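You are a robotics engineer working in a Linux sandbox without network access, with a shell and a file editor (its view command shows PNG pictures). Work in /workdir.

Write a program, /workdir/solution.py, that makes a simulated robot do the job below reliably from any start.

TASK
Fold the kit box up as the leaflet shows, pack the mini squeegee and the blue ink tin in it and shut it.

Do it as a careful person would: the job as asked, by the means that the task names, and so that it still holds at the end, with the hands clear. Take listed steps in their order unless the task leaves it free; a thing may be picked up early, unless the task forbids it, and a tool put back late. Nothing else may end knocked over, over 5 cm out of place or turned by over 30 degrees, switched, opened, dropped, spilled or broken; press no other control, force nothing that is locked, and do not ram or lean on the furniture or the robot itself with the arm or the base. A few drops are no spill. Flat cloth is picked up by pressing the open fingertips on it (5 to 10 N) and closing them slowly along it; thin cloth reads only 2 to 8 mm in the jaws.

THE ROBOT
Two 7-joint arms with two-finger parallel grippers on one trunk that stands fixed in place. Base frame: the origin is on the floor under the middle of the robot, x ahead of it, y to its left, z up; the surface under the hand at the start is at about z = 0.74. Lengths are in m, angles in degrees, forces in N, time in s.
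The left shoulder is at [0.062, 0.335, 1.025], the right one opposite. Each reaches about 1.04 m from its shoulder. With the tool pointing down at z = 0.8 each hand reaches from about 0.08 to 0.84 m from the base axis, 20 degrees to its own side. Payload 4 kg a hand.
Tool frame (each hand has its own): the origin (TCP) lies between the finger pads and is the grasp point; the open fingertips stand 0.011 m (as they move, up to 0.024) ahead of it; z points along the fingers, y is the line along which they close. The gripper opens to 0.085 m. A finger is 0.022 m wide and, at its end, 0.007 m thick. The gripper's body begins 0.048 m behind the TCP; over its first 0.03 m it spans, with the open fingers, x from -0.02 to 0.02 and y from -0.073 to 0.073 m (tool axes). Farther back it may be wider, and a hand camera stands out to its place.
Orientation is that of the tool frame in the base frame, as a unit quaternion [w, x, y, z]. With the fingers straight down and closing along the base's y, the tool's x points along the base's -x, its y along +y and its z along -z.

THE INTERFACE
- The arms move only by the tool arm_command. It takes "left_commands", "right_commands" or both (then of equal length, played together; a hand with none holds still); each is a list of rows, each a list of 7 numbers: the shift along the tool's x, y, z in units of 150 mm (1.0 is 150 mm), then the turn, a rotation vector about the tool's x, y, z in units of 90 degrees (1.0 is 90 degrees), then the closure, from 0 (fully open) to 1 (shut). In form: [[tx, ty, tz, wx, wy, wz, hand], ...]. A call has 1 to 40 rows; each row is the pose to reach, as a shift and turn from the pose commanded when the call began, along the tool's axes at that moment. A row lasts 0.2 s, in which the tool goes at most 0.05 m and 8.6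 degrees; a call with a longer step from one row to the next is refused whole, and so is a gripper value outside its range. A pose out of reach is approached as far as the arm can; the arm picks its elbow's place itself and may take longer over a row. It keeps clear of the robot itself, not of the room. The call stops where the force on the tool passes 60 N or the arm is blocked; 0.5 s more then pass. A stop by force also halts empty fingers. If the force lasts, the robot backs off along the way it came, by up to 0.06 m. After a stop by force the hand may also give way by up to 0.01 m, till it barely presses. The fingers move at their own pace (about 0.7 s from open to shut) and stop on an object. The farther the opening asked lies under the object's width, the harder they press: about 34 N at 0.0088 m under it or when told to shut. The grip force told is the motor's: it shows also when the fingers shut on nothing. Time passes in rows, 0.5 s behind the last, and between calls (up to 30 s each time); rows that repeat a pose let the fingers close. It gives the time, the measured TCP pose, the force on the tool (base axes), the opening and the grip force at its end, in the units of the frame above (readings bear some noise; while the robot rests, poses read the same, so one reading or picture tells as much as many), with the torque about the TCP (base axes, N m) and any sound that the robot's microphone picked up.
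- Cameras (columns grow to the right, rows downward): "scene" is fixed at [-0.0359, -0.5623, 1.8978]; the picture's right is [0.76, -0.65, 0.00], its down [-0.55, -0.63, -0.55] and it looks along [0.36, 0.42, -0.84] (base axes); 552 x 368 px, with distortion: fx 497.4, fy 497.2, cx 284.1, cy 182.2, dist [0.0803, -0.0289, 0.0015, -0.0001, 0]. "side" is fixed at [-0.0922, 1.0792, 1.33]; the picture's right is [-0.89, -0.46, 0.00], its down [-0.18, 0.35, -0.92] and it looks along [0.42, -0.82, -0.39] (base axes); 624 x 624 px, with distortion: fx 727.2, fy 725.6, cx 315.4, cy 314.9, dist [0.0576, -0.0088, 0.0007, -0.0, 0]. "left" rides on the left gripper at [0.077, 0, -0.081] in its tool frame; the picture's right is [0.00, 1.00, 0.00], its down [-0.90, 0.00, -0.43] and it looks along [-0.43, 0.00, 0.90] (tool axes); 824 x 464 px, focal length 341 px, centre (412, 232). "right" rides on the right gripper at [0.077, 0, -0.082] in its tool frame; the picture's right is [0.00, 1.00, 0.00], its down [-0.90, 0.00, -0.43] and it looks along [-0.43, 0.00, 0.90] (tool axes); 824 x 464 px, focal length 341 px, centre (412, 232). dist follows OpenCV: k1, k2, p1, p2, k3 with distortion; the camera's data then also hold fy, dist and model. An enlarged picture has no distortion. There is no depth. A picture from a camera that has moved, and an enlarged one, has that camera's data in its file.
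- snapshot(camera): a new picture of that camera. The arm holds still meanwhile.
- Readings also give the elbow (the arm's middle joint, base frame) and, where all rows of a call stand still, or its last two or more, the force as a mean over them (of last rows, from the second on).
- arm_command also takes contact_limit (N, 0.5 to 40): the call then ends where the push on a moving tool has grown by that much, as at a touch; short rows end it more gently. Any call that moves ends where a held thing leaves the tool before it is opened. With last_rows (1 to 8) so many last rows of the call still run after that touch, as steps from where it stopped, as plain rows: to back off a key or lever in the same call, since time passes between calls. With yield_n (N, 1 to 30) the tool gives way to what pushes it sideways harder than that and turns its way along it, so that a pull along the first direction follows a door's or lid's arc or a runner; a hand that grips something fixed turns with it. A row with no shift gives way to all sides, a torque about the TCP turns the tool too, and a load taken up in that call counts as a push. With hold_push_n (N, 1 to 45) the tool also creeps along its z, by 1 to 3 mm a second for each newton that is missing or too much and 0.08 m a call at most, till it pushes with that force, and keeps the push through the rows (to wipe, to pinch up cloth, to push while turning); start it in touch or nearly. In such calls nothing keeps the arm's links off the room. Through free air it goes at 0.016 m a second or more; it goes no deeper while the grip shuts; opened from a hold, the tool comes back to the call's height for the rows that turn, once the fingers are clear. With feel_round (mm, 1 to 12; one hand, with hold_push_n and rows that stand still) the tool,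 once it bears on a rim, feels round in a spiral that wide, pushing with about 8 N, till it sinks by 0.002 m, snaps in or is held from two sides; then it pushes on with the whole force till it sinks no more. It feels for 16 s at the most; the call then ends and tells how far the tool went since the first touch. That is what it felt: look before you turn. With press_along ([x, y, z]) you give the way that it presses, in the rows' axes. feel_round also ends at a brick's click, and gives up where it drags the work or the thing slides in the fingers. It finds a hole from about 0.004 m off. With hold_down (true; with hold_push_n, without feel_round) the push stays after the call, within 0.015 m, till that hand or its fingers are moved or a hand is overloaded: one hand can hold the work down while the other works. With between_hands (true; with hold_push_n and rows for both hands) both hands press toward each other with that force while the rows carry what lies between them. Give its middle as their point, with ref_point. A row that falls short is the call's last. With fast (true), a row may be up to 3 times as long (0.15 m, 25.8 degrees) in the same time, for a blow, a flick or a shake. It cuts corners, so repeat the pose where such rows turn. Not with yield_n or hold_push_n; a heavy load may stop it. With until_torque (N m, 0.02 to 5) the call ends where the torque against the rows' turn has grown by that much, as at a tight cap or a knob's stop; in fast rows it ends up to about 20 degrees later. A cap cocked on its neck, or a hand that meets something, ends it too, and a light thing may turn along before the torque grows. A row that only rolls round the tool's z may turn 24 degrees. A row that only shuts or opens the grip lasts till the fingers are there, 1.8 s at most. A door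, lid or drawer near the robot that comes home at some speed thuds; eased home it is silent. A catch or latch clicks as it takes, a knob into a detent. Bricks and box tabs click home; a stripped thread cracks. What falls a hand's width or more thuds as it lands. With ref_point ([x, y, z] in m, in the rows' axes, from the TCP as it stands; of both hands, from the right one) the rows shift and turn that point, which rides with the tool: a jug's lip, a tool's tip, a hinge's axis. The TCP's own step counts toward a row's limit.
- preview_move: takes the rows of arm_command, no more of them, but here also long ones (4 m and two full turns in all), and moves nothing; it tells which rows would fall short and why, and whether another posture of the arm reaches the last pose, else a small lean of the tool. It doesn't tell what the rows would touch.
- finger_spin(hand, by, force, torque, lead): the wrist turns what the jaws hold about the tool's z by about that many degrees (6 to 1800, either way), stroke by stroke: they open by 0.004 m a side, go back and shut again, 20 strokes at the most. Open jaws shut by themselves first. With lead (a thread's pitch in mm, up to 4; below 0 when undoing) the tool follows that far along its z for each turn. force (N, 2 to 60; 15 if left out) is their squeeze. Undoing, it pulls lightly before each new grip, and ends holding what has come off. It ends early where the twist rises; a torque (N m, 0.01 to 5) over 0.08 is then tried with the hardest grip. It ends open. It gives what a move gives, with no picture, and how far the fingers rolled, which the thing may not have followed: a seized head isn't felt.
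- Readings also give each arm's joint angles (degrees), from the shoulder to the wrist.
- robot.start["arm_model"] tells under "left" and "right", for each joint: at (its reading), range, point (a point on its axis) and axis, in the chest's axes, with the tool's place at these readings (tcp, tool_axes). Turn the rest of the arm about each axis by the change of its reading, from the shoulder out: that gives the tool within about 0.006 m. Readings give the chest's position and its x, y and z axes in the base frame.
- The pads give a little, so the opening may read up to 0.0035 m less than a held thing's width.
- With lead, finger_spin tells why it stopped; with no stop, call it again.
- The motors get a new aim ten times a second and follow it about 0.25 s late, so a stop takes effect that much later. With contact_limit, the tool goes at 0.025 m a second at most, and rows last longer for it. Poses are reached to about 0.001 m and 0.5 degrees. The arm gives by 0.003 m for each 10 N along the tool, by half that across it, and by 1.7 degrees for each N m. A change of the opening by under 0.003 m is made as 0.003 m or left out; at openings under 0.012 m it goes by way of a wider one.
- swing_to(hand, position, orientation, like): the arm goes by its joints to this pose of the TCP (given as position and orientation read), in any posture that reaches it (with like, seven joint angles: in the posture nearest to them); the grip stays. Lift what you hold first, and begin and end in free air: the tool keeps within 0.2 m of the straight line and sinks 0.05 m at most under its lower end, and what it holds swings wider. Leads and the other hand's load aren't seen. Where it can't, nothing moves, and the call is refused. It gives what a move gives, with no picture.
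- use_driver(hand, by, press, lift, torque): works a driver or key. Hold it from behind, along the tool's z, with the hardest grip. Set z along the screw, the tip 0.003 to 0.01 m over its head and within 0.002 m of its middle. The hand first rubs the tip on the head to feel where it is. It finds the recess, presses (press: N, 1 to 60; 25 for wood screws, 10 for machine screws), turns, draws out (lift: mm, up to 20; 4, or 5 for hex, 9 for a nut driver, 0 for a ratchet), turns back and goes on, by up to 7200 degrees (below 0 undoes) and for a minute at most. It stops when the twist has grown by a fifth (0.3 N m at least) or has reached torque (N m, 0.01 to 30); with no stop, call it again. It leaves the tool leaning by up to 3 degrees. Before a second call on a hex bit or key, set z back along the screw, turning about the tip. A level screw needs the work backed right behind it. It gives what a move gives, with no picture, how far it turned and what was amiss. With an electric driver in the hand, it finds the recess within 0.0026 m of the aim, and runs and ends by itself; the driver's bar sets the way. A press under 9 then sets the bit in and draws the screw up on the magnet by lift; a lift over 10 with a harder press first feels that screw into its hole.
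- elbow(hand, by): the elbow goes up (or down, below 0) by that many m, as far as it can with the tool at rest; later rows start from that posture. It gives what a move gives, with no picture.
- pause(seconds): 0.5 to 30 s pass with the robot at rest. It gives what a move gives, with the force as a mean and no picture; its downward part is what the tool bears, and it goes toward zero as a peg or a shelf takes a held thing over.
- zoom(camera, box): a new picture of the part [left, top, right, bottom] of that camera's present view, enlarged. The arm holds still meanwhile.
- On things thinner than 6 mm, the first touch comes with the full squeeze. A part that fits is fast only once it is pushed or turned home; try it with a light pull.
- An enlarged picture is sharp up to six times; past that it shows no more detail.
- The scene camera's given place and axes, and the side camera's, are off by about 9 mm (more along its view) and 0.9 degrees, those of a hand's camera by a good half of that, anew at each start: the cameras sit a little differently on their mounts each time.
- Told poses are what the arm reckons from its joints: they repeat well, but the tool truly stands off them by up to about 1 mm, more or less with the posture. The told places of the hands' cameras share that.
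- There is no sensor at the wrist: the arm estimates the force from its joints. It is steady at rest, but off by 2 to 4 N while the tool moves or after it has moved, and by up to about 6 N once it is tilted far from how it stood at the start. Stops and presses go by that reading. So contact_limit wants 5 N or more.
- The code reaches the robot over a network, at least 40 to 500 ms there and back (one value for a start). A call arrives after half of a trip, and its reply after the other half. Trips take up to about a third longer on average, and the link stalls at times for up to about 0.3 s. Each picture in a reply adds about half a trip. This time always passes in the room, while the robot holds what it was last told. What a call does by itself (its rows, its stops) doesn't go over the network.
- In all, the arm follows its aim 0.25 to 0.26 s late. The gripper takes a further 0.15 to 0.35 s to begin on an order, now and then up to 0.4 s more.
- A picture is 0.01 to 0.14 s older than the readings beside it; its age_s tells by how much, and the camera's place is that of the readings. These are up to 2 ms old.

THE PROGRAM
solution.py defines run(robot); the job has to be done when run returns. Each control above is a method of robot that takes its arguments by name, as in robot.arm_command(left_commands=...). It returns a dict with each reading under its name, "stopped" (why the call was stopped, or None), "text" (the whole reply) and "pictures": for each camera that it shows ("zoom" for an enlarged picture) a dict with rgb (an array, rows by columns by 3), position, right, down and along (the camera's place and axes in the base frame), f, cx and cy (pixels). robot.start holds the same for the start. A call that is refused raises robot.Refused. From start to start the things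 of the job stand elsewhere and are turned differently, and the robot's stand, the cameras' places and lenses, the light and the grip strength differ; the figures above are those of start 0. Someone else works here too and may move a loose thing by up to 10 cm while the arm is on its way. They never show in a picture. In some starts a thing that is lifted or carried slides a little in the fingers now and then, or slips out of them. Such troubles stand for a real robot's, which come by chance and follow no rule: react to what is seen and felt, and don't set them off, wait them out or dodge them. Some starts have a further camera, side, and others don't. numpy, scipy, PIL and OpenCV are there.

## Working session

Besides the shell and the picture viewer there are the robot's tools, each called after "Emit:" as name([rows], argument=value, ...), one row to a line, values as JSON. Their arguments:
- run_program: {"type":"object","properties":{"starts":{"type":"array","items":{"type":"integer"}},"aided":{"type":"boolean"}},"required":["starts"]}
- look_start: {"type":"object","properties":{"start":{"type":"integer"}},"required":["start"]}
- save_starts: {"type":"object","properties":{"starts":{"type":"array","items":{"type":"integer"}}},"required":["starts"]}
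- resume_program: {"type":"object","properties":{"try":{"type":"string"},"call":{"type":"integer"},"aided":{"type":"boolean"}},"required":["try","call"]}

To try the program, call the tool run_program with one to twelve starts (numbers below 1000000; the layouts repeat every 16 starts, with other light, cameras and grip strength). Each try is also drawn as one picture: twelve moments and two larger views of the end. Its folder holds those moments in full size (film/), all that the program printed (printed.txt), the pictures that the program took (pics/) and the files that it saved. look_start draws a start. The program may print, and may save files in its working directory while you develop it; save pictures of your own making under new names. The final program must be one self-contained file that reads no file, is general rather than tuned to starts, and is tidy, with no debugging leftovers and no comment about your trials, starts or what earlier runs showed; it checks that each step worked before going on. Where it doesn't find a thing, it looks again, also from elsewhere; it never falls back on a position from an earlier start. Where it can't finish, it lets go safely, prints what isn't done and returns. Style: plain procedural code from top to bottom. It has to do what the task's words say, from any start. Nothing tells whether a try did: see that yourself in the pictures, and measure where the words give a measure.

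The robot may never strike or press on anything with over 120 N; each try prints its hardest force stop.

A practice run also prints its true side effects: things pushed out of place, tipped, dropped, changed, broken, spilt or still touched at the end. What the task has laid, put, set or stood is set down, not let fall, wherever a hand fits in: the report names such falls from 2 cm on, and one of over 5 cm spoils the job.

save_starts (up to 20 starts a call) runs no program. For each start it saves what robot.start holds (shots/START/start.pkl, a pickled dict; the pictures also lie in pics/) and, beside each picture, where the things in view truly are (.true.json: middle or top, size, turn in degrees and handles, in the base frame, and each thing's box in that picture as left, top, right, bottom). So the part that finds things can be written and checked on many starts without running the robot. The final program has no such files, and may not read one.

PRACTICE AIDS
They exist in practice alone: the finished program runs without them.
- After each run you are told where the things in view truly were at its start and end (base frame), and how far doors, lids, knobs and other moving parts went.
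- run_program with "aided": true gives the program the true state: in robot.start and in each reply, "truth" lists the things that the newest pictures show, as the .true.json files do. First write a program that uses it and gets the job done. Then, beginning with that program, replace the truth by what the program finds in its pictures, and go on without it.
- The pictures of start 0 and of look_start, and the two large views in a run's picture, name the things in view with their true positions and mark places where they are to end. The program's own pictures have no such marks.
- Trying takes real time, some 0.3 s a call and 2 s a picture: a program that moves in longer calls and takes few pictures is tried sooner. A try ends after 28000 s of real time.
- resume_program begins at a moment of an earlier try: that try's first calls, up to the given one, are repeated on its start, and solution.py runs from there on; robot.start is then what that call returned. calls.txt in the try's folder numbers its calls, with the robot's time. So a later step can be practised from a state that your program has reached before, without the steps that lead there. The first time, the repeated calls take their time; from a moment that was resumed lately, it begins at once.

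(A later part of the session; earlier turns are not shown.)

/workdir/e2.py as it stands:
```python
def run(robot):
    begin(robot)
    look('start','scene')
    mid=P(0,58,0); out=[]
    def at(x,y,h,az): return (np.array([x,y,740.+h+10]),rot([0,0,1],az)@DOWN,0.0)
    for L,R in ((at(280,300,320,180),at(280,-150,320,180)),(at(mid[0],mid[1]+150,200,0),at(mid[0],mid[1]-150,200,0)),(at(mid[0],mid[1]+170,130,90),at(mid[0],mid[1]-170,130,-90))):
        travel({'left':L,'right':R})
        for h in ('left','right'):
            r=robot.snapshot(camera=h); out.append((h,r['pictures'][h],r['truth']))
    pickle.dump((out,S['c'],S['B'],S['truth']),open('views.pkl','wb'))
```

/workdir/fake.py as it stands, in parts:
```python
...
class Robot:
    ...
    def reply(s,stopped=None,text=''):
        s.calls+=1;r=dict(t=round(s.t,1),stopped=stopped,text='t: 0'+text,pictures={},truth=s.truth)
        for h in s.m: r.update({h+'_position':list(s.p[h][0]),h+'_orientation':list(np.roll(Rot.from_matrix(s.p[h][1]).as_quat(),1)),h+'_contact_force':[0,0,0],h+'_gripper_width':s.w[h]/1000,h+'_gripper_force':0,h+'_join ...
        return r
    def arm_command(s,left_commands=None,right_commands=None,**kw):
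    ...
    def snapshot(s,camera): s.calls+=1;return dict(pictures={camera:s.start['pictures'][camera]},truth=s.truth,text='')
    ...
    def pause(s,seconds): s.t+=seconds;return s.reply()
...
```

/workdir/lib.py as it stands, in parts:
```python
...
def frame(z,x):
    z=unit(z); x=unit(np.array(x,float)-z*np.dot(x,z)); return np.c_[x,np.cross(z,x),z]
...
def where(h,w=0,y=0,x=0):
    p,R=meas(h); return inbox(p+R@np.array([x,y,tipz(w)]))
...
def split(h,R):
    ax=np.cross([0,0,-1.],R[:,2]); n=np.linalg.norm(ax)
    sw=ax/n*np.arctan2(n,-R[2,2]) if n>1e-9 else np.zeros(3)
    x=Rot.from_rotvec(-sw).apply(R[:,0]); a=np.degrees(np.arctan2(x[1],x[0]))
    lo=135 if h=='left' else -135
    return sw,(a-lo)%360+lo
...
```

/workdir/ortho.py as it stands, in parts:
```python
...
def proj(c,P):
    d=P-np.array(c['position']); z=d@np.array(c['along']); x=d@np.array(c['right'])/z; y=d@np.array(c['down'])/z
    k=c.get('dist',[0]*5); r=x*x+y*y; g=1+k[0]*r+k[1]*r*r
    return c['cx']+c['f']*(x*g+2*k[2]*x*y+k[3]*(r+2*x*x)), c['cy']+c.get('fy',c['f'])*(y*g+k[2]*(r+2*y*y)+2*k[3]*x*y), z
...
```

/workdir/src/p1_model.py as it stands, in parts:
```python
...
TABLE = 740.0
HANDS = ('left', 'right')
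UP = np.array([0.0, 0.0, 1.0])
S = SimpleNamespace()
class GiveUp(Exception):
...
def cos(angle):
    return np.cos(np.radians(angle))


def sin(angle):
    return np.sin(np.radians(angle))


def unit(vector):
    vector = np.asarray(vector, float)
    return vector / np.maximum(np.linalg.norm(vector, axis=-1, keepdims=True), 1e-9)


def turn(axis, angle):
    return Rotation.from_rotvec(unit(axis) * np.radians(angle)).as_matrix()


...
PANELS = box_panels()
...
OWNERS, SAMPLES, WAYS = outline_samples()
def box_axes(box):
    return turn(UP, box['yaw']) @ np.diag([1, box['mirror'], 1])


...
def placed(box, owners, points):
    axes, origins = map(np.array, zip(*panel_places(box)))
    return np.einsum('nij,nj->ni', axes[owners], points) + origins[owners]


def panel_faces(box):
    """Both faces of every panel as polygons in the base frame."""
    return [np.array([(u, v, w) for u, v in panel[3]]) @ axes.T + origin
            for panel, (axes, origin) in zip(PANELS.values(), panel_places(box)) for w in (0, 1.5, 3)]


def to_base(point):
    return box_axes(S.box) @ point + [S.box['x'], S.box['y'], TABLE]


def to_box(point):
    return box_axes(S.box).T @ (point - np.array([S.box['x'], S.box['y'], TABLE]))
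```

View /workdir/tmp/a.png

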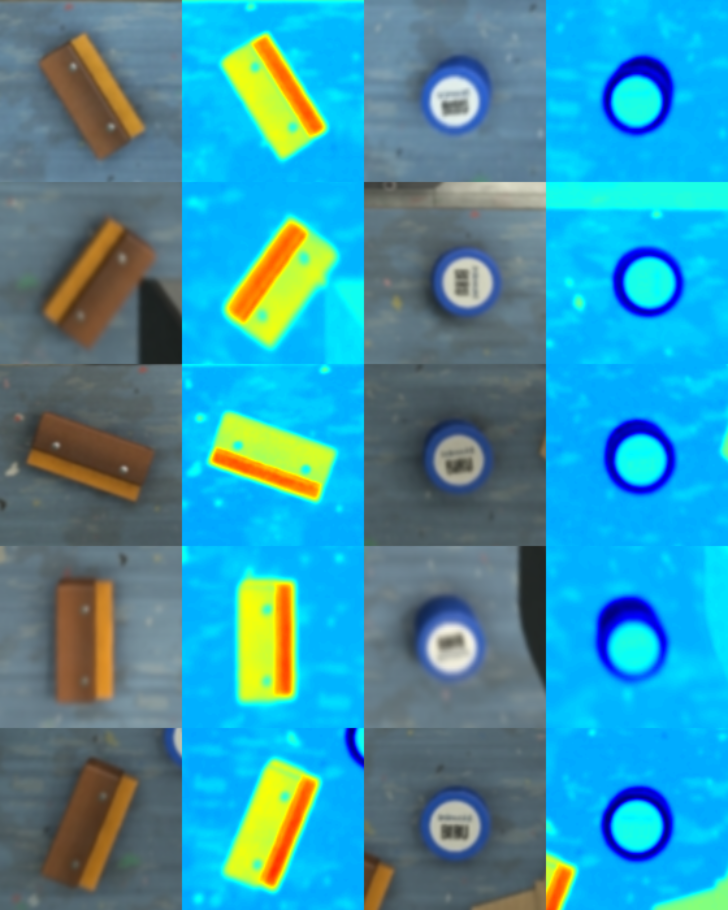

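```bash
cd /workdir && cat runs/0{19,20,21,22,23,24,25,26,27,28}_*/log.txt | sed 's/.*\] //' | sed 's/[0-9.]\+/N/g' | sort | uniq -c | sort -rn | cut -c1-250; cat runs/0{1,2}*/printed.txt | grep ">>" | sed 's/[0-9.]\+/N/g' | sort | uniq -c | sort -rn | cut -c1-330 | head -14; grep -h -B2 -A1 "left the tool" runs/0{19,23,26,27}_*/log.txt | cut -c1-200 | head -12; cut -c1-150 runs/027_start12/printed.txt | sed 's/lbe.*//' | tail -36; cut -c1-150 runs/026_start12/printed.txt | head -12
```

```text
    234 None
     10 stopped in row N (left hand): the force on the tool changed by as much as was asked; the commanded pose now lies on the row's line, as far along as the tool got
      9 stopped in row N (right hand): the force on the tool changed by as much as was asked; the commanded pose now lies on the row's line, as far along as the tool got
      5 stopped in row N (right hand): the held thing left the tool; the commanded pose is now the measured one
      2 stopped in row N (left hand): the arm was blocked (arm near the other arm); the commanded pose is now the measured one
     43    >> N ['stops so far: N']
      2    >> N ['left hand out of reach, approached as far as the arm can: row N (row N: the arm would meet the other arm; short by N m and N degrees)']
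      2    >> N ['left hand out of reach, approached as far as the arm can: row N (row N: the arm would meet the other arm; short by N m and N degrees)', 'right hand out of reach, approached as far as the arm can: row N (row N: the arm would meet the other arm; short by N m and N degrees)']
      1    >> N ['heard: click, click']
55.2 left [-88.   30.7 107.1] 0.8 [ 1.2 -0.5  0.3] 0.0706 [ 44.2  24.1  26.1 122.5 -17.7  32.9 -88.4] None
58.4 left [ -1.6 170.7 144.7] 1.8 [-0.5 -0.9  0.2] 0.0706 [ 21.9  30.   28.6 102.1 -17.8  52.2 -67.7] None
59.6 right [ 20.  -63.3  33.8] 21.7 [ 1.  -0.9 -1.1] 0.0324 [  1.2  59.4 -41.4 104.4  -7.3   3.2  70.4] stopped in row 1 (right hand): the held thing left the tool; the commanded pose is now the measu
60.5 right [ 20.  -63.7  64.1] 0.5 [ 1.4 -1.7  2. ] 0.0417 [  0.   56.  -42.9 104.5  -7.6   6.2  69.4] None
--
155.9 left [-50.5 102.3 122.3] 1.5 [-0.4 -1.1  0.9] 0.0 [ 20.6  23.9  23.6 119.5 -33.9  38.6 -54.1] None
158.5 left [ -2.2 174.4 152.4] 2.4 [ 0.7  0.3 -0.8] 0.0 [ 13.1  30.7  27.5 100.  -27.4  58.9 -55. ] None
159.6 right [-22.9 -64.2  33.5] 21.7 [ 1.6 -2.5  0.7] 0.0417 [  3.7  57.9 -41.7 110.7  -4.5  -3.4  64.9] stopped in row 1 (right hand): the held thing left the tool; the commanded pose is now the meas
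160.7 right [-23.2 -64.3  63.7] 0.4 [ 2.  -2.2 -0.3] 0.0417 [  1.9  54.8 -43.8 111.   -4.7  -0.6  64. ] None
--
386.7 left [ -1.9 299.9 145.1] 1.9 [-0.3 -1.2  0.6] 0.0706 [  1.3  33.6  23.4  94.3 -15.7  55.2 -54.5] None
387.7 right [ 20.2 145.8  26.9] 29.1 [2.4 0.9 6.8] 0.0421 [  53.9   65.3   18.3   57.6  -49.4   42.7 -114.7] None
   start t=488 fw=90 iw=89 
   down t=498 lf=85 [486.3 147.1] -8.1 tilt 0
   z 4.4 edge -0.5 [ 1.7 10.3 -0.1]
   stage1 t=503 bw=5 lfe=90 lid=18 [486.1 147. ] -8.0 tilt 0
[ 2.  10.2  2. ]
   lean t=507 bw=-0 lid=37 lf=70 [486.3 147. ] -8.1 tilt 0
[3.6 9.5 7.5]
   under t=510 bw=10 lid=39 lf=58 [486.2 147. ] -8.0 tilt 0
[ 1.3 -0.2  0.2]
   up t=519 bw=90 
[1.  0.5 1.6]
   over t=523 lid=56 [486.6 147.2] -8.4 tilt 0
[-0.5  0.7  0. ]
   tuck t=526 bw=84 lid=63 lf=76 [486.6 147.2] -8.4 tilt 0
[ 2.  -2.3  1.4]
   tuck t=529 lf=113 [486.6 147.4] -8.4 tilt 0
[-0.3 -3.6  3.3]
   tuck t=532 bw=86 lid=74 lf=115 [486.6 147.4] -8.4 tilt 0
[ 1.9 -3.5  2.5]
   tuck t=534 lid=78 [486.6 147.6] -8.4 tilt 0
[ 0.9 -3.6  2. ]
s1 65.82203710968119
   loose t=537 lf=96 [486.6 147.6] -8.4 tilt 0
[ 0.3 -0.9  2.1]
   press t=554 bw=88 lid=95 lf=85 [486.6 147.8] -8.4 tilt 0
[ 1.  -1.8  3. ]
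   eased t=556  [486.6 147.8] -8.4 tilt 0
   free t=585  [486.2 147. ] -8.0 tilt 0
   start t=432 fw=90 iw=88 lbe=87 llw=99 ls=89 rbe=85 rlw=100 rs=89 wt=91 [486.3 146.5] -7.9 tilt 0
   !! off 439.0 right 6.6 [1.6 0.1 0.8]
hold right [ 1.5 29.7  4.7] [ -5.1 -13.5  38.6]
    t=443  [486.4 146. ] -7.8 tilt 0
   touch z 0.1 edge 0.3 lag 7.6 [2.4 8.1 1.4]
   stage1 edge 2.8 [ 0.7 11.   0.3]
   up [  0.2 284.1  43.9] [-0.3  4.6  6.8]
   held t=466 lf=104 [487.2 147.2] -7.9 tilt 0
   flap t=469 lf=58 [487.2 147.5] -7.8 tilt 0
hold right [-54.2 -68.8  56.8] [-0.2 -9.8 33.3]
    t=488  [486.2 147. ] -8.0 tilt 0
   down t=499 lf=89 [486.3 147.1] -8.1 tilt 0
```

```bash
cd /workdir/src && cat > p2_move.py <<'E'
# ---------------------------------------------------------------- moving
# A pose is (TCP position, tool axes, opening).

def tool(hand):
    w, x, y, z = S.reply[hand + '_orientation']
    return 1000 * np.array(S.reply[hand + '_position']), Rotation.from_quat([x, y, z, w]).as_matrix()


def opening(hand):
    return 1000 * S.reply[hand + '_gripper_width']


def force(hand):
    return box_axes(S.box).T @ S.reply[hand + '_contact_force']


def other(hand):
    return 'left' if hand == 'right' else 'right'


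def tip_length(width):
    """How far the fingertips stand ahead of the TCP at this opening."""
    return np.sqrt(57 ** 2 - (width / 2 - 5) ** 2) - 33.3


def aim(azimuth, lean_u=0, lean_v=0):
    """Tool axes: the camera toward azimuth (from u toward v), the wrist leaning toward u and v."""
    z = box_axes(S.box) @ -unit([sin(lean_u) / cos(lean_u), sin(lean_v) / cos(lean_v), 1])
    y = unit(np.cross(z, box_axes(S.box) @ [cos(azimuth), sin(azimuth), 0]))
    return np.c_[np.cross(y, z), y, z]


def tip_offset(axes, width, finger, depth=0, back=0):
    side = np.sign(axes[:, 1] @ box_axes(S.box) @ [*finger, 0])
    return axes @ [0, side * (width / 2 + depth), tip_length(width) - back]


def pose(point, axes, width=0, finger=(0, 0), depth=0, back=0):
    """The pose that puts a fingertip on a point of the box's frame.

    finger picks the finger on that side (the middle between both if left out); the point lies
    depth behind its pad's face and back up the finger.
    """
    return to_base(point) - tip_offset(axes, width, finger, depth, back), axes, width


def fingertip(hand, width=0, finger=(0, 0)):
    position, axes = tool(hand)
    return to_box(position + tip_offset(axes, width, finger))


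def upright(x, y, height, azimuth=180, width=85):
    """Fingers straight down, their tips this high over a point of the table."""
    return np.array([x, y, TABLE + height + tip_length(width)]), turn(UP, azimuth) @ np.diag([1, -1, -1]), width


def settle(hand):
    S.aim[hand] = (*tool(hand), S.aim[hand][2])


def shifted(hand, rise=0, width=None):
    position, axes, present = S.aim[hand]
    return position + rise * UP, axes, present if width is None else width


def small_steps(start, way, step, twist):
    path = []
    for (p0, axes0, _), (p1, axes1, width) in zip([start] + way, way):
        spin = Rotation.from_matrix(axes0.T @ axes1).as_rotvec()
        count = int(np.ceil(max(np.linalg.norm(p1 - p0) / step, np.degrees(np.linalg.norm(spin)) / twist, 1)))
        path += [(p0 + (p1 - p0) * k, axes0 @ Rotation.from_rotvec(spin * k).as_matrix(), width)
                 for k in np.arange(1, count + 1) / count]
    return path


def row(start, goal):
    shift = start[1].T @ (goal[0] - start[0]) / 150
    spin = Rotation.from_matrix(start[1].T @ goal[1]).as_rotvec() / (np.pi / 2)
    return [float(value) for value in (*shift, *spin, np.clip(1 - goal[2] / 85, 0, 1))]


def move(ways, step=40, twist=8, **options):
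    """Take each hand through its list of poses. True if a touch or a lost load stopped it."""
    paths = {hand: small_steps(S.aim[hand], way, step, twist) for hand, way in ways.items()}
    length = max(len(path) for path in paths.values())
    for first in range(0, length, 40):
        parts = {hand: (path + path[-1:] * (length - len(path)))[first:first + 40] for hand, path in paths.items()}
        S.reply = S.robot.arm_command(**options, **{
            hand + '_commands': [row(S.aim[hand], goal) for goal in part] for hand, part in parts.items()})
        stop = S.reply['stopped']
        S.clicks += sum(line.count('click') for line in S.reply['text'].splitlines() if 'heard' in line)
        for hand, part in parts.items():
            S.aim[hand] = part[-1]
            if stop or 'hold_push_n' in options or 'out of reach' in S.reply['text']:
                settle(hand)
        if stop and 'contact_limit' not in options and 'left the tool' not in stop:
            raise GiveUp(stop)
        if stop:
            return True
    return False


def touch(hand, goal, limit=6, step=3):
    return move({hand: [goal]}, step, contact_limit=limit)


def wait(seconds):
    S.reply = S.robot.pause(seconds=seconds)


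def swing_and_roll(hand, axes):
    """Split tool axes into a lean and an azimuth inside the range of that wrist."""
    lean = unit(np.cross(-UP, axes[:, 2])) * np.arccos(np.clip(-axes[2, 2], -1, 1))
    x = Rotation.from_rotvec(-lean).apply(axes[:, 0])
    lowest = 135 if hand == 'left' else -135
    return lean, (np.degrees(np.arctan2(x[1], x[0])) - lowest) % 360 + lowest


def way_over(hand, goal, height):
    """Up to the height, across while the wrist turns, and down to the goal."""
    start = S.aim[hand]
    a, b = [np.r_[end[0][:2], max(end[0][2], TABLE + height + 24)] for end in (start, goal)]
    (lean0, roll0), (lean1, roll1) = swing_and_roll(hand, start[1]), swing_and_roll(hand, goal[1])
    turning = abs(roll1 - roll0) + np.degrees(np.linalg.norm(lean1 - lean0))
    count = int(np.ceil(max(np.linalg.norm(b - a) / 40, turning / 8, 3)))
    across = [(a + (b - a) * k, Rotation.from_rotvec(lean0 + (lean1 - lean0) * k).as_matrix()
               @ upright(0, 0, 0, roll0 + (roll1 - roll0) * k)[1], goal[2]) for k in np.arange(1, count + 1) / count]
    return [(a, start[1], start[2])] + across + [goal]


def let_go(hand):
    """Lift a hand that holds the card down."""
    if hand in S.pressing:
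        S.pressing.remove(hand)
        if move({hand: [shifted(hand, 30)]}):
            move({hand: [shifted(hand, 30)]})
        settle(hand)


def travel(goals, height=130):
    for hand in goals:
        let_go(hand)
        if np.linalg.norm(tool(hand)[0] - S.aim[hand][0]) > 2.5:
            settle(hand)
    for _ in range(3):
        if not move({hand: way_over(hand, goal, height) for hand, goal in goals.items()}):
            return


def press_down(hand, push):
    """Bear down where the hand touches, and keep the push while the other hand works."""
    down = [float(value) for value in -S.aim[hand][1].T @ UP]
    move({hand: [S.aim[hand]] * 5}, hold_push_n=push, hold_down=True, press_along=down)
    S.pressing.add(hand)


def shoulder(hand):
    return np.array([60.0, 335.0 if hand == 'left' else -335.0])


def stand_by(hand):
    travel({hand: upright(380, 1.25 * shoulder(hand)[1], 280, 270 if hand == 'left' else 90)})


E
cat > p3_see.py <<'E'
# ---------------------------------------------------------------- seeing

MAP_X, MAP_Y = np.arange(120.0, 860, 4), np.arange(-600.0, 700, 4)
MAP = np.dstack(np.meshgrid(MAP_X, MAP_Y, indexing='ij'))
FINGER_SHAPE = np.array([(100, 265), (190, 265), (275, 350), (412, 400), (412, 464), (150, 464), (100, 360)])


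def look(hand):
    """A hand camera's view. Its warmth, log(red / blue), is high on card and low on the table."""
    picture = S.robot.snapshot(camera=hand)['pictures'][hand]
    red, green, blue = cv2.split(cv2.GaussianBlur(picture['rgb'].astype(np.float32), (0, 0), 1) + 4)
    return dict(hand=hand, warmth=np.log(red / blue), redness=np.log(red / green),
                light=np.maximum(red, blue), position=1000 * np.array(picture['position']),
                axes=np.c_[picture['right'], picture['down'], picture['along']],
                f=picture['f'], centre=np.array([picture['cx'], picture['cy']]) - 0.5)


def project(view, points, mounts=None):
    """Pixels and depths of points. A mount is a camera's shift and turn from its told place."""
    mount = (mounts or S.mounts)[view['hand']]
    local = ((points - view['position']) @ view['axes'] - mount[:3]) \
        @ Rotation.from_rotvec(np.radians(mount[3:])).as_matrix()
    depth = np.maximum(local[..., 2], 1)
    return view['centre'] + view['f'] * local[..., :2] / depth[..., None], depth


def read(image, pixels, outside=np.nan, order=1):
    return map_coordinates(image, [pixels[..., 1], pixels[..., 0]], order=order, cval=outside)


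def top_view(view, image, grid, height=0, outside=np.nan):
    """The image's values on a level grid of points."""
    points = np.dstack([grid, np.full(grid.shape[:2], TABLE + height)])
    return read(image, project(view, points)[0], outside)


def learn_card(view):
    """The card's colour in this camera, found by its contrast with the table."""
    middle = MAP[40:140, 60:300]
    warmth, redness = top_view(view, view['warmth'], middle), top_view(view, view['redness'], middle)
    card = abs(warmth - np.nanpercentile(warmth, 25) - 0.8) < 0.2
    if card.sum() < 300:
        return False
    S.card[view['hand']] = dict(warmth=np.median(warmth[card]), redness=np.median(redness[card]))
    return True


def tint(view, kind):
    return view[kind] - S.card[view['hand']][kind]


def kinds(view):
    """1 where the picture shows card, -1 where it shows the table, 0 elsewhere."""
    warmth = tint(view, 'warmth')
    return ((abs(warmth - 0.13) < 0.3) * 1.0 - (warmth < -0.57)) * (view['light'] > 42)


def silhouette_points(view, box, mounts=None):
    """The model's outer edge in a view: panels, points of the blank, pixels, normals and depths."""
    mask = np.zeros(view['warmth'].shape, np.uint8)
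    for face in panel_faces(box):
        corners = np.clip(project(view, face, mounts)[0], -1e5, 1e5)
        cv2.fillPoly(mask, [np.round(8 * corners).astype(np.int32)], 1, shift=3)
    (pixels, depth), (ahead, _), (above, _) = [
        project(view, placed(box, OWNERS, SAMPLES + step), mounts) for step in (0, WAYS, 1.5 * UP)]
    index = np.tile(np.arange(len(pixels)), 2)
    across = unit(ahead - pixels)[:, ::-1] * [1, -1]
    normal = np.vstack([across, -across])
    face = np.sign(((above - pixels)[index] * normal).sum(1, keepdims=True))
    edge = pixels[index] + face * (above - pixels)[index]
    bare = np.all([read(mask, edge + k * normal, 1, 0) == 0 for k in (2.5, 4, 6, 9)], 0) & (depth[index] > 40)
    index = index[bare]
    return OWNERS[index], SAMPLES[index] + 1.5 * face[bare] * UP, edge[bare], normal[bare], depth[index]


def agreement(views, box, mounts=None):
    """How many points of the model's outer edge the views bear out, and how many they deny."""
    good = bad = 0
    for view in views:
        _, _, edge, normal, _ = silhouette_points(view, box, mounts)
        inside, outside = read(kinds(view), np.array([edge - 4 * normal, edge + 4 * normal]), 0, 0)
        good += ((inside > 0) & (outside < 0)).sum()
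        bad += ((inside < 0) | (outside > 0)).sum()
    return good, bad


def edge_matches(view, box, mounts, reach):
    """Pair points of the model's outer edge with the nearest step from card to table."""
    owners, points, edge, normal, depth = silhouette_points(view, box, mounts)
    steps = np.arange(-reach - 4, reach + 5)
    line = edge[:, None] + steps[:, None] * normal[:, None]
    level, kind = read(tint(view, 'warmth'), line) + 0.38, read(kinds(view), line, 0, 0)
    before, after = level[:, 4:-5], level[:, 5:-4]
    found = (before > 0) & (after <= 0) & (kind[:, :-9] > 0) & (kind[:, 9:] < 0)
    offset = np.where(found, steps[4:-5] + before / np.maximum(before - after, 1e-6), np.inf)
    offset = offset[np.arange(len(offset)), abs(offset).argmin(1)]
    hit = np.isfinite(offset)
    target = edge[hit] + offset[hit, None] * normal[hit]
    return view, owners[hit], points[hit], target, normal[hit] / np.hypot(0.5, 170 / depth[hit, None])


def fit_box(views, box, calibrate=False):
    """Fit the box's place and its bent creases, and if asked the cameras' mounts, to the views."""
    names = ['x', 'y', 'yaw'] + [name for name in PANELS if box.get(name)]
    prior = np.r_[[box[name] for name in names], np.zeros(12 * calibrate)]
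    spread = np.r_[20, 20, 5, [3] * (len(names) - 3), np.tile([3, 3, 4, 0.3, 0.3, 0.3], 2 * calibrate)]

    def unpack(x):
        return {**box, **dict(zip(names, x))}, dict(zip(HANDS, x[-12:].reshape(2, 6))) if calibrate else S.mounts

    def costs(x, matches, scale):
        model, mounts = unpack(x)
        miss = np.concatenate([((project(view, placed(model, owners, points), mounts)[0] - target) * weight).sum(1)
                               for view, owners, points, target, weight in matches])
        return np.r_[np.sign(miss) * scale * np.sqrt(np.log1p((miss / scale) ** 2)), (x - prior) / spread]

    x = prior
    for reach, scale in ((28, 10), (16, 5), (10, 3), (6, 1.5), (5, 1.5)):
        matches = [edge_matches(view, *unpack(x), reach) for view in views]
        x = least_squares(costs, x, args=(matches, scale), x_scale=spread, max_nfev=12).x
    return unpack(x)


def search_box(views, box, span, yaws):
    """The place, within span of the box's, where its panels best cover the card in the views."""
    images = [cv2.GaussianBlur(np.where(kinds(view) < 0, -3, kinds(view)), (0, 0), 3) for view in views]
    middles = np.array([np.r_[np.mean(panel[3], 0), 1.5] for panel in PANELS.values()])
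    inner = (SAMPLES + 10 * unit(middles[OWNERS] - SAMPLES))[::5]
    steps = np.arange(-span, span + 1, 12.0)
    shifts = np.array([(x, y, 0) for x in steps for y in steps])
    best = (-np.inf, box)
    for yaw in yaws:
        points = placed({**box, 'yaw': yaw}, OWNERS[::5], inner) + shifts[:, None]
        score = sum(read(image, project(view, points)[0], 0, 0).sum(1) for view, image in zip(views, images))
        if score.max() > best[0]:
            x, y, _ = shifts[score.argmax()]
            best = (score.max(), {**box, 'x': box['x'] + x, 'y': box['y'] + y, 'yaw': yaw})
    return best[1]


def convincing(views, box, mounts=None):
    good, bad = agreement(views, box, mounts)
    return good >= 25 and good > 2.5 * bad


def bend_seen(views, box, name, expected, angles):
    """The angle of a crease that suits the views best; the expected one where they can't tell."""
    def merit(angle):
        good, bad = agreement(views, {**box, name: angle})
        return good - bad - 0.06 * abs(angle - expected)
    return max(angles, key=merit)


def locate(hand, expected=None):
    """Look at the box and update its place and the creases in expected, which were just worked."""
    for attempt in range(3):
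        views = [look(hand)]
        start = {**S.box, **(expected or {})}
        for search in (False, True):
            box = search_box(views, start, 120, start['yaw'] + np.arange(-30, 31, 5)) if search else start
            for _ in range(2 if expected else 1):
                for name, angle in (expected or {}).items():
                    box = {**box, name: bend_seen(views, box, name, angle, np.arange(-40, 130, 4))}
                box = fit_box(views, box)[0]
            if convincing(views, box):
                S.box = box
                return views[0]
        move({hand: [shifted(hand, 70, 85)]})
    raise GiveUp('the box is not to be seen where it was')


def sight(name, views, around, span, floor=0):
    """An item's place (x, y, direction of its length) near a point, if a view shows it whole."""
    length, width, height = ITEMS[name]
    step = 1.0 if span < 200 else 2.0
    steps = np.arange(-span, span, step)
    grid = np.dstack(np.meshgrid(steps + around[0], steps + around[1], indexing='ij'))
    best = (24, None)
    for view in views:
        if name == TIN:
            colour = tint(view, 'warmth') < -1.05
        else:
            colour = (tint(view, 'warmth') > 0.05) & (tint(view, 'redness') > 0.14)
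        mask = top_view(view, 1.0 * colour * (view['light'] > 30), grid, floor + height / 2, 0) > 0.5
        mask = cv2.morphologyEx(np.uint8(mask & (grid[..., 0] > S.edge)), cv2.MORPH_CLOSE, np.ones((3, 3)))
        for contour in cv2.findContours(mask, cv2.RETR_EXTERNAL, cv2.CHAIN_APPROX_SIMPLE)[0]:
            (column, line), (a, b), angle = cv2.minAreaRect(contour)
            misfit = abs(step * max(a, b) - length) + abs(step * min(a, b) - width)
            if name == SQUEEGEE:
                misfit += 30 * max(0, 0.8 - cv2.contourArea(contour) / max(a * b, 1))
            if misfit < best[0]:
                best = (misfit, np.r_[grid[0, 0] + step * np.array([line, column]), (90 * (a > b) - angle) % 180])
    return best[1]


def footprint(box):
    """The map's cells under the box."""
    mask = np.zeros(MAP.shape[:2], np.uint8)
    for face in panel_faces(box):
        cv2.fillPoly(mask, [np.round((face[:, 1::-1] - MAP[0, 0, ::-1]) / 4).astype(np.int32)], 1)
    return mask > 0


def distance_from(cells):
    return 4 * cv2.distanceTransform(np.uint8(~cells), cv2.DIST_L2, 5)


def at_cell(image, point):
    return float(read(image, (np.asarray(point)[1::-1] - MAP[0, 0, ::-1])[None] / 4, 0)[0])


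def map_table(views):
    """Where the bare table shows, and what has been seen at all, past the open fingers."""
    bare, seen = np.zeros((2, *MAP.shape[:2]), bool)
    for view in views:
        fingers = np.zeros(view['warmth'].shape, np.uint8)
        for side in (-1, 1):
            cv2.fillPoly(fingers, [np.int32(FINGER_SHAPE * [side, 1] + [view['centre'][0], 0])], 1)
        warmth = top_view(view, np.where(fingers, np.nan, tint(view, 'warmth')), MAP)
        bare |= warmth < -0.55
        seen |= np.isfinite(warmth)
    return bare, seen


E
python3 - <<'E'
s=open('/workdir/src/p1_model.py').read()
s=s.replace("UP = np.array","SQUEEGEE, TIN = 'mini squeegee', 'blue ink tin'\nITEMS = {SQUEEGEE: (90, 42, 16), TIN: (52, 52, 17)}\nUP = np.array")
open('/workdir/src/p1_model.py','w').write(s)
E
cat > p4_place.py <<'E'
# ---------------------------------------------------------------- finding things and making room

def survey():
    """Find the blank, the items, the table's edge and what stands behind; calibrate both cameras."""
    travel({'left': upright(280, 300, 320), 'right': upright(280, -330, 320)})
    views = [look('left'), look('right')]
    travel({'right': upright(280, -50, 320)})
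    views.append(look('right'))
    for x, height in ((380, 380), (220, 400), (None, None)):
        learnt = [learn_card(view) for view in views[::-1]]
        if len(S.card) == 2 and any(learnt):
            fits = [fit_box(views, search_box(views, dict(x=460, y=150, yaw=0, mirror=mirror), 264,
                                              np.arange(-90, 90, 6)), True) for mirror in (1, -1)]
            S.box, mounts = max(fits, key=lambda fit: np.subtract(*agreement(views, *fit)))
            if convincing(views, S.box, mounts):
                break
        if x is None:
            raise GiveUp('the flat box is not to be seen')
        travel({'left': upright(x, 400, height), 'right': upright(x, 0, height)})
        views += [look(hand) for hand in HANDS]

    x, y, _ = to_base([0, 58, 0])
    close = []
    for spread, height, azimuth in ((230, 200, 0), (190, 140, 90)):
        travel({'left': upright(min(x, 470), y + spread, height, azimuth),
                'right': upright(min(x, 470), y - spread, height, -azimuth)}, 200)
        close += [look(hand) for hand in HANDS]
    S.box, S.mounts = fit_box(views + close, S.box, True)
    if not convincing(views + close, S.box):
        raise GiveUp('the flat box has not the shape that the leaflet shows')

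    bare, seen = map_table(views)
    middle = abs(MAP_Y - 100) < 400
    S.edge = MAP_X[np.argmax(bare[:, middle].sum(1) > 0.25 * middle.sum())]
    for name in ITEMS:
        S.items[name] = sight(name, views + close, (480, -50), 480)
    for name in ITEMS:
        if S.items[name] is None:
            search_item(name)
    free = bare | (distance_from(footprint(S.box)) < 10)
    for name, item in S.items.items():
        free |= np.linalg.norm(MAP - item[:2], axis=2) < ITEMS[name][0] / 2 + 20
    S.room = distance_from(cv2.morphologyEx(np.uint8(~free), cv2.MORPH_OPEN, np.ones((9, 9))) > 0)
    behind = seen & ~free & (MAP[..., 0] > S.edge + 300)
    S.clearance = distance_from(cv2.morphologyEx(np.uint8(behind), cv2.MORPH_OPEN, np.ones((9, 9))) > 0)


def work_place():
    """Between the arms, with room for a finger at the table's edge and for a hand at the leaflet."""
    blocked = (S.clearance[:, abs(MAP_Y - 40) < 200] == 0).any(1)
    behind = MAP_X[np.argmax(blocked)] if blocked.any() else MAP_X[-1]
    return {**S.box, 'x': max(S.edge + 175, min(behind - 205, 470)), 'y': 0, 'yaw': 0}


def slide_way(goal):
    """Places of the blank as it is first squared up about its middle and then drawn sideways."""
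    def middle(box):
        return (box_axes(box) @ [0, 58, 0])[:2] + [box['x'], box['y']]
    corners = [np.r_[middle(S.box), S.box['yaw']], np.r_[middle(goal)[0], middle(S.box)[1], 0], np.r_[middle(goal), 0]]
    way = [S.box]
    for a, b in zip(corners, corners[1:]):
        count = int(np.linalg.norm((b - a) * [1, 1, 3]) / 12) + 1
        for x, y, yaw in np.linspace(a, b, count + 1)[1:]:
            x, y = np.array([x, y]) - middle({**goal, 'x': 0, 'y': 0, 'yaw': yaw})
            way.append({**goal, 'x': x, 'y': y, 'yaw': yaw})
    return way


def make_room(boxes):
    """Set aside each item that lies where the blank or the fingers at its edges will be."""
    gap = distance_from(np.any([footprint(box) for box in boxes], 0))
    for name in (TIN, SQUEEGEE):
        radius = np.hypot(*ITEMS[name][:2]) / 2 if name == SQUEEGEE else ITEMS[name][0] / 2
        for attempt in range(5):
            if at_cell(gap, S.items[name]) > radius + 18:
                break
            if attempt == 4:
                raise GiveUp(f'the {name} stays in the way')
            hand = pick_up(name, 30)
            reach = np.linalg.norm(MAP - shoulder(hand), axis=2)
            apart = np.linalg.norm(MAP - S.items[TIN if name == SQUEEGEE else SQUEEGEE][:2], axis=2)
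            margin = np.min([gap - radius - 35, S.room - radius - 35, S.clearance - 110,
                             apart - 120, reach - 290, 660 - reach], 0)
            cost = np.linalg.norm(MAP - S.items[name][:2], axis=2) + 50 * np.maximum(0, -margin)
            spot = MAP[np.unravel_index(cost.argmin(), cost.shape)]
            put_down(hand, name, spot, 0, 0, 30)


def slide_blank(goal):
    """Draw the flat blank to the work place under two fingertips."""
    grips = {S.front: np.array([0, -100, 3]), S.rear: np.array([0, 190, 3])}
    for attempt in range(4):
        off = np.array([S.box['x'] - goal['x'], S.box['y'] - goal['y'], 4 * S.box['yaw']])
        if np.linalg.norm(off) < 10 + 4 * attempt:
            return
        axes = {}
        for hand, point in grips.items():
            out = to_base(point)[:2] - shoulder(hand)
            lean = np.clip(np.linalg.norm(out), 300, 660) - np.linalg.norm(out)
            axes[hand] = turn([-out[1], out[0], 0], lean / 5.5) @ aim(-90 if hand == S.front else 90)
        travel({hand: pose(point + 110 * UP, axes[hand], 85) for hand, point in grips.items()})
        locate(S.rear)
        travel({hand: pose(point + 12 * UP, axes[hand]) for hand, point in grips.items()}, 100)
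        for hand, point in grips.items():
            touch(hand, pose(point - 10 * UP, axes[hand]))
        ways = {hand: [(S.aim[hand][0] - to_base(point) + box_axes(box) @ point + [box['x'], box['y'], TABLE - 5],
                        axes[hand], 0) for box in slide_way(goal)] for hand, point in grips.items()}
        move({hand: way[:1] * 3 + way for hand, way in ways.items()}, 16)
        move({hand: [shifted(hand, 25)] for hand in grips})
        S.box = goal
        travel({S.front: over_front(), S.rear: over_back()})
        locate(S.rear)
    raise GiveUp('the blank does not slide to the work place')


# ---------------------------------------------------------------- handling the items

def search_item(name):
    """Look for an item from above where it was last, then all over the table."""
    places = [(300, -150), (420, -350), (450, -100), (300, 150), (250, -400), (450, 150)]
    if S.items[name] is not None:
        places.insert(0, np.clip(S.items[name][:2] - [40, 0], [260, -450], [500, 200]))
    stand_by('left')
    for x, y in places:
        travel({'right': upright(x, y, 320, 170)})
        found = sight(name, [look('right')], (x + 100, y), 440)
        if found is not None:
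            S.items[name] = found
            return
    raise GiveUp(f'the {name} is not to be seen')


def in_box(item):
    u, v, _ = to_box(np.r_[item[:2], TABLE])
    return bool(S.box.get('inner')) and abs(u) < 86 and abs(v) < 72


def grasp_azimuth(hand, name):
    """The wrist's turn that keeps the jaws off the other item and the camera off the leaflet."""
    item, neighbour = S.items[name], S.items[TIN if name == SQUEEGEE else SQUEEGEE]
    out = item[:2] - shoulder(hand)

    def cost(azimuth):
        twist = abs((azimuth - np.degrees(np.arctan2(out[1], out[0])) + 180) % 360 - 180)
        camera = item[:2] + 90 * np.array([cos(azimuth), sin(azimuth)])
        jaws = item[:2] + np.outer([-45, 45], [-sin(azimuth), cos(azimuth)])
        return (twist / 10 + max(0, twist - 150) + 2 * max(0, 55 - at_cell(S.clearance, camera))
                + 2 * max(0, 75 - np.linalg.norm(jaws - neighbour[:2], axis=1).min()))

    if name == TIN and in_box(item):
        return S.box['yaw'] + 90 * np.sign(out[1])
    return min([item[2], item[2] + 180] if name == SQUEEGEE else range(0, 360, 15), key=cost)


def pick_up(name, lift):
    """Grip an item across its width and raise it; gives the hand that holds it."""
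    width = ITEMS[name][1]
    for _ in range(7):
        item = S.items[name]
        hand = 'right' if item[1] < 150 else 'left'
        if np.linalg.norm(S.aim[other(hand)][0][:2] - item[:2]) < 380:
            stand_by(other(hand))
        wide = width + (14 if in_box(item) else 26)
        travel({hand: upright(*item[:2], 110, grasp_azimuth(hand, name), wide)})
        seen = sight(name, [look(hand)], item, 170)
        if seen is None:
            search_item(name)
            continue
        S.items[name] = seen
        if np.linalg.norm(seen[:2] - item[:2]) > 15 or name == SQUEEGEE and abs(sin(seen[2] - item[2])) > 0.2:
            continue
        floor = 3 * (at_cell(distance_from(footprint(S.box)), seen) < 1)
        position, axes, _ = upright(*seen[:2], floor + 4, grasp_azimuth(hand, name), width)
        travel({hand: (position + 22 * UP, axes, wide)}, 100)
        if not touch(hand, (position, axes, wide), 8, 4):
            move({hand: [shifted(hand, 0, width - 10)]})
            if abs(opening(hand) - width) < 7 and not move({hand: [shifted(hand, lift)]}, 20) \
                    and abs(opening(hand) - width) < 7:
                S.load = (hand, name, lift + floor)
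                return hand
        move({hand: [shifted(hand, 0, wide)]})
        move({hand: [shifted(hand, 90)]})
    raise GiveUp(f'the {name} does not stay in the jaws')


def put_down(hand, name, spot, azimuth, floor, height):
    """Carry the held item to a spot, set it down till it touches, and see where it lies."""
    width = ITEMS[name][1]
    position, axes, _ = upright(*spot, floor + 4, azimuth, width)
    above = position + (height - floor) * UP
    lost = move({hand: way_over(hand, (above, axes, width - 10), height)}, 25, 6)
    if not lost and opening(hand) > width - 7:
        held = sight(name, [look(hand)], spot, 100, height)
        if held is not None and np.linalg.norm(held[:2] - spot) < 35:
            position[:2] += spot - held[:2]
        lost = move({hand: [(position + (height - floor) * UP, axes, width - 10),
                            (position + 16 * UP, axes, width - 10)]}, 15)
        if not lost:
            touch(hand, (position - 6 * UP, axes, width - 10), 6, 3)
    S.load = None
    S.items[name] = np.r_[tool(hand)[0][:2], azimuth]
    move({hand: [shifted(hand, 0, width + 12)]})
    move({hand: [shifted(hand, TABLE + 135 - S.aim[hand][0][2])]}, 25)
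    seen = sight(name, [look(hand)], S.items[name], 170, floor)
    if seen is None:
        search_item(name)
    else:
        S.items[name] = seen


E
cat > p5_fold.py <<'E'
# ---------------------------------------------------------------- folding

def over_front():
    return pose((0, -170, 130), aim(-90), 85)


def over_back():
    return pose((0, 170, 130), aim(90), 85)


def over_lid():
    return pose((0, 320, 140), aim(90), 85)


def hold(hand, point, axes, width, push=40, finger=(0, 0), depth=0):
    """Press the box down at a point; the other hand's camera watches where it ends up."""
    def at(rise):
        return pose(np.array(point) + rise * UP, axes, width, finger, depth)
    for _ in range(3):
        travel({hand: at(130 - point[2])})
        locate(other(hand))
        travel({hand: at(18)})
        touch(hand, at(-8))
        if abs(fingertip(hand, width)[2] - to_box(at(0)[0] + tip_offset(axes, width, (0, 0)))[2]) < 9:
            press_down(hand, push)
            locate(other(hand))
            return
    raise GiveUp('no hold on the card')


def lift_edge(hand, crease, out, length, axes, first=24):
    """Raise a flat panel to about 70 degrees.

    One finger presses on the cut edge and drags it up by friction; the bent panel then stays
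    a little off the table, so the fingertip can get under it and sweep it up.
    """
    def at(distance, height):
        return pose((*(np.array(crease) + np.array(out) * distance), height), axes, 70, out)

    def distance_now():
        return (fingertip(hand, 70, out)[:2] - crease) @ out

    travel({hand: at(length + 5, 18)})
    touch(hand, at(length + 5, -6), 6, 2)
    floor = fingertip(hand, 70, out)[2] - 0.3
    move({hand: [at(length + 3, floor), at(length - 6.5, floor)]}, 4)
    edge = distance_now() - length
    lag = np.clip((6.5 + edge) * 9 / max(force(hand)[:2] @ out, 1), 6, 11)
    move({hand: [at(edge + (length - lag) * cos(a), floor + length * sin(a)) for a in np.linspace(0, first, 7)]}, 7)
    edge = np.clip(distance_now() - length * cos(first), edge - 1.5, edge)
    under = [at(length + 3, floor + length * sin(first - 4)), at(length + 5, floor + 1), at(edge + length - 5, floor + 1)]
    sweep = [at(edge + (length - np.interp(a, [10, 40], [5, 3])) * cos(a), floor + length * sin(a) - 5)
             for a in range(10, 71, 5)]
    move({hand: under + sweep}, 7)


def overbend(hand, name, crease, out, length, radius, peak, dwell):
    """Bend a side panel far past upright and keep it there, so that it springs back upright."""
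    axes = aim(90, 4 * out[0])

    def at(angle, gap=0):
        distance = radius * cos(angle) + 1.5 * sin(angle)
        height = 1.5 + (radius + gap) * sin(angle) - 1.5 * cos(angle) + 0.6 * gap
        return pose((*(np.array(crease) + np.array(out) * distance), height), axes, 70, out)

    def angle_now():
        point = fingertip(hand, 70, out)
        distance, height = (point[:2] - crease) @ out, point[2] - 1.5
        return np.degrees(np.arctan2(height, distance) + np.arcsin(1.5 / np.hypot(distance, height)))

    if S.box.get(name, 0) < 35:
        lift_edge(hand, crease, out, length, axes)
    else:
        travel({hand: at(S.box[name] - 25)})
        move({hand: [at(a) for a in np.arange(S.box[name] - 20, 90, 8)] + [at(90)]}, 7)
    asked = peak + 4
    move({hand: [at(a) for a in np.linspace(90, asked, 10)]}, 7)
    for _ in range(3):
        if angle_now() > peak - 2 or force(hand)[2] > 24:
            break
        asked += min(10, 1.8 * (peak - angle_now()))
        move({hand: [at(asked)]}, 3)
    wait(dwell)
    move({hand: [at(a, 4) for a in np.linspace(peak, 80, 6)] + [at(55, 10)]}, 15)


def raise_sides():
    travel({S.front: over_front(), S.rear: over_back()})
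    for s in (-1, 1):
        hold(S.front, (-22 * s, -48, 3), aim(-90, 0, -40), 42)
        for attempt in range(4):
            overbend(S.rear, ('side', s), (86.4 * s, 30), (s, 0), 58.3, 44, 151 + 2 * attempt, 14)
            travel({S.rear: over_back()})
            locate(S.rear, {('side', s): 89, ('ear', s, 1): -16, ('ear', s, -1): -16})
            if 80 < S.box['side', s] < 105:
                break
        else:
            raise GiveUp('a side does not stay up')


def sweep_ear(hand, s, t):
    """Push an ear round its upright crease with the shut fingers, well past square, and wait."""
    def at(angle, height=10, gap=0):
        normal, along = np.array([s * cos(angle), t * sin(angle)]), np.array([-s * sin(angle), t * cos(angle)])
        half = max(abs(normal) @ [12.5, 7.5], abs(normal) @ [6.5, 11])
        point = np.array([87 * s, 68.3 * t]) + 48 * along + (half + 1.5 + gap) * normal
        lean = (12 * s * np.clip(1.5 * cos(angle), -1, 1), t * np.interp(angle, [-20, 90], [3, 10]))
        return pose((*point, height), aim(90 * t, *lean))

    start = min(S.box['ear', s, t], -10) - 28
    travel({hand: at(start, 18, 8)}, 100)
    move({hand: [at(a) for a in np.linspace(start, 150, 21)]}, 10)
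    wait(10)
    move({hand: [at(a) for a in np.linspace(150, 70, 8)] + [at(70, 100)]}, 15)


def fold_ears():
    for hand, t, viewpoint in ((S.rear, 1, over_back), (S.front, -1, over_front)):
        if hand == S.front:
            travel({hand: over_front()})
            hold(S.rear, (0, 35, 3), aim(180, 0, 35), 0, 35)
        todo = (1, -1)
        for _ in range(3):
            for s in todo:
                sweep_ear(hand, s, t)
            travel({hand: viewpoint()})
            locate(hand, {('ear', s, t): 86 for s in todo})
            todo = [s for s in todo if S.box['ear', s, t] < 45]
            if not todo:
                break
        else:
            raise GiveUp('an ear does not stay in')


def inner_wall_point(front, inner, distance, behind=0):
    """A point of the inner wall, with the front wall and the inner wall at these slopes."""
    top = (front + inner) / 2
    v = 71.6 + 58.3 * cos(front) + 6.7 * cos(top) + distance * cos(inner) + behind * sin(inner)
    w = 1.5 + 58.3 * sin(front) + 6.7 * sin(top) + distance * sin(inner) - behind * cos(inner)
    return np.array([0, -v, w])


def raise_front():
    """Lift the inner wall, pinch it and carry it up, so that the front wall follows."""
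    hand, out = S.front, (0, -1)
    for _ in range(4):
        lift_edge(hand, (0, -133.3), out, 59.5, aim(0, 0, -4), 36)
        move({hand: [pose((0, -133.3 - d, w), aim(0, 0, -4), 70, out) for d, w in ((10, 48), (3, 42))]}, 7)
        for width in (70, 55, 40, 25, 12):
            move({hand: [pose(inner_wall_point(0, 90, 36, 1.5), aim(0), width, out)] * 2})
        move({hand: [pose(inner_wall_point(0, 90, 36), aim(0))] * 5})
        if opening(hand) > 1.2:
            move({hand: [pose(inner_wall_point(a, 90, 36), aim(0)) for a in range(5, 91, 5)]}, 10)
            wait(5)
            move({hand: [pose(inner_wall_point(a, 90, 36), aim(0)) for a in range(85, 59, -5)]}, 10)
        move({hand: [shifted(hand, 0, 60)]})
        move({hand: [shifted(hand, 45)]})
        travel({hand: pose((0, -190, 170), aim(0), 85)}, 160)
        locate(hand, {'front': 48, 'top': 8, 'inner': 20})
        if S.box['front'] > 25:
            return
    raise GiveUp('the front wall does not come up')


def roll_inner_wall():
    """Push the inner wall over, squeeze it against the front wall and press its tabs home."""
    hand = S.front

    def at(point, lean, width, depth=0):
        return pose(point, aim(0, 0, -lean), width, (0, 1), depth)

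    def pinch(inner, lean, extra=0):
        v = -64.9 + 30 * sin(inner - 90) - 1.5 * cos(inner - 90)
        w = 59.8 + 30 * cos(inner - 90) + 1.5 * sin(inner - 90)
        return at((0, v, w), lean, (v + 73.1) / cos(lean) + extra)

    travel({hand: at((0, -150, 95), 30, 85, 6.5)})
    move({hand: [at(inner_wall_point(front, inner, 30, 1.5), 30, 85, np.interp(inner, [140, 170], [6.5, 0]))
                 for front, inner in ((50, 75), (62, 95), (72, 115), (80, 135), (85, 155), (88, 170), (89, 180))]}, 7)
    move({hand: [pinch(180, 30, extra) for extra in (35, 30, 25, 20, 15, 10, 5, 0, 0, 0)]}, 7)
    for stage in (((190, 29), (200, 27), (210, 25), (220, 22), (230, 19), (240, 15)),
                  ((248, 11), (255, 6), (262, 3)), ((270, 0),)):
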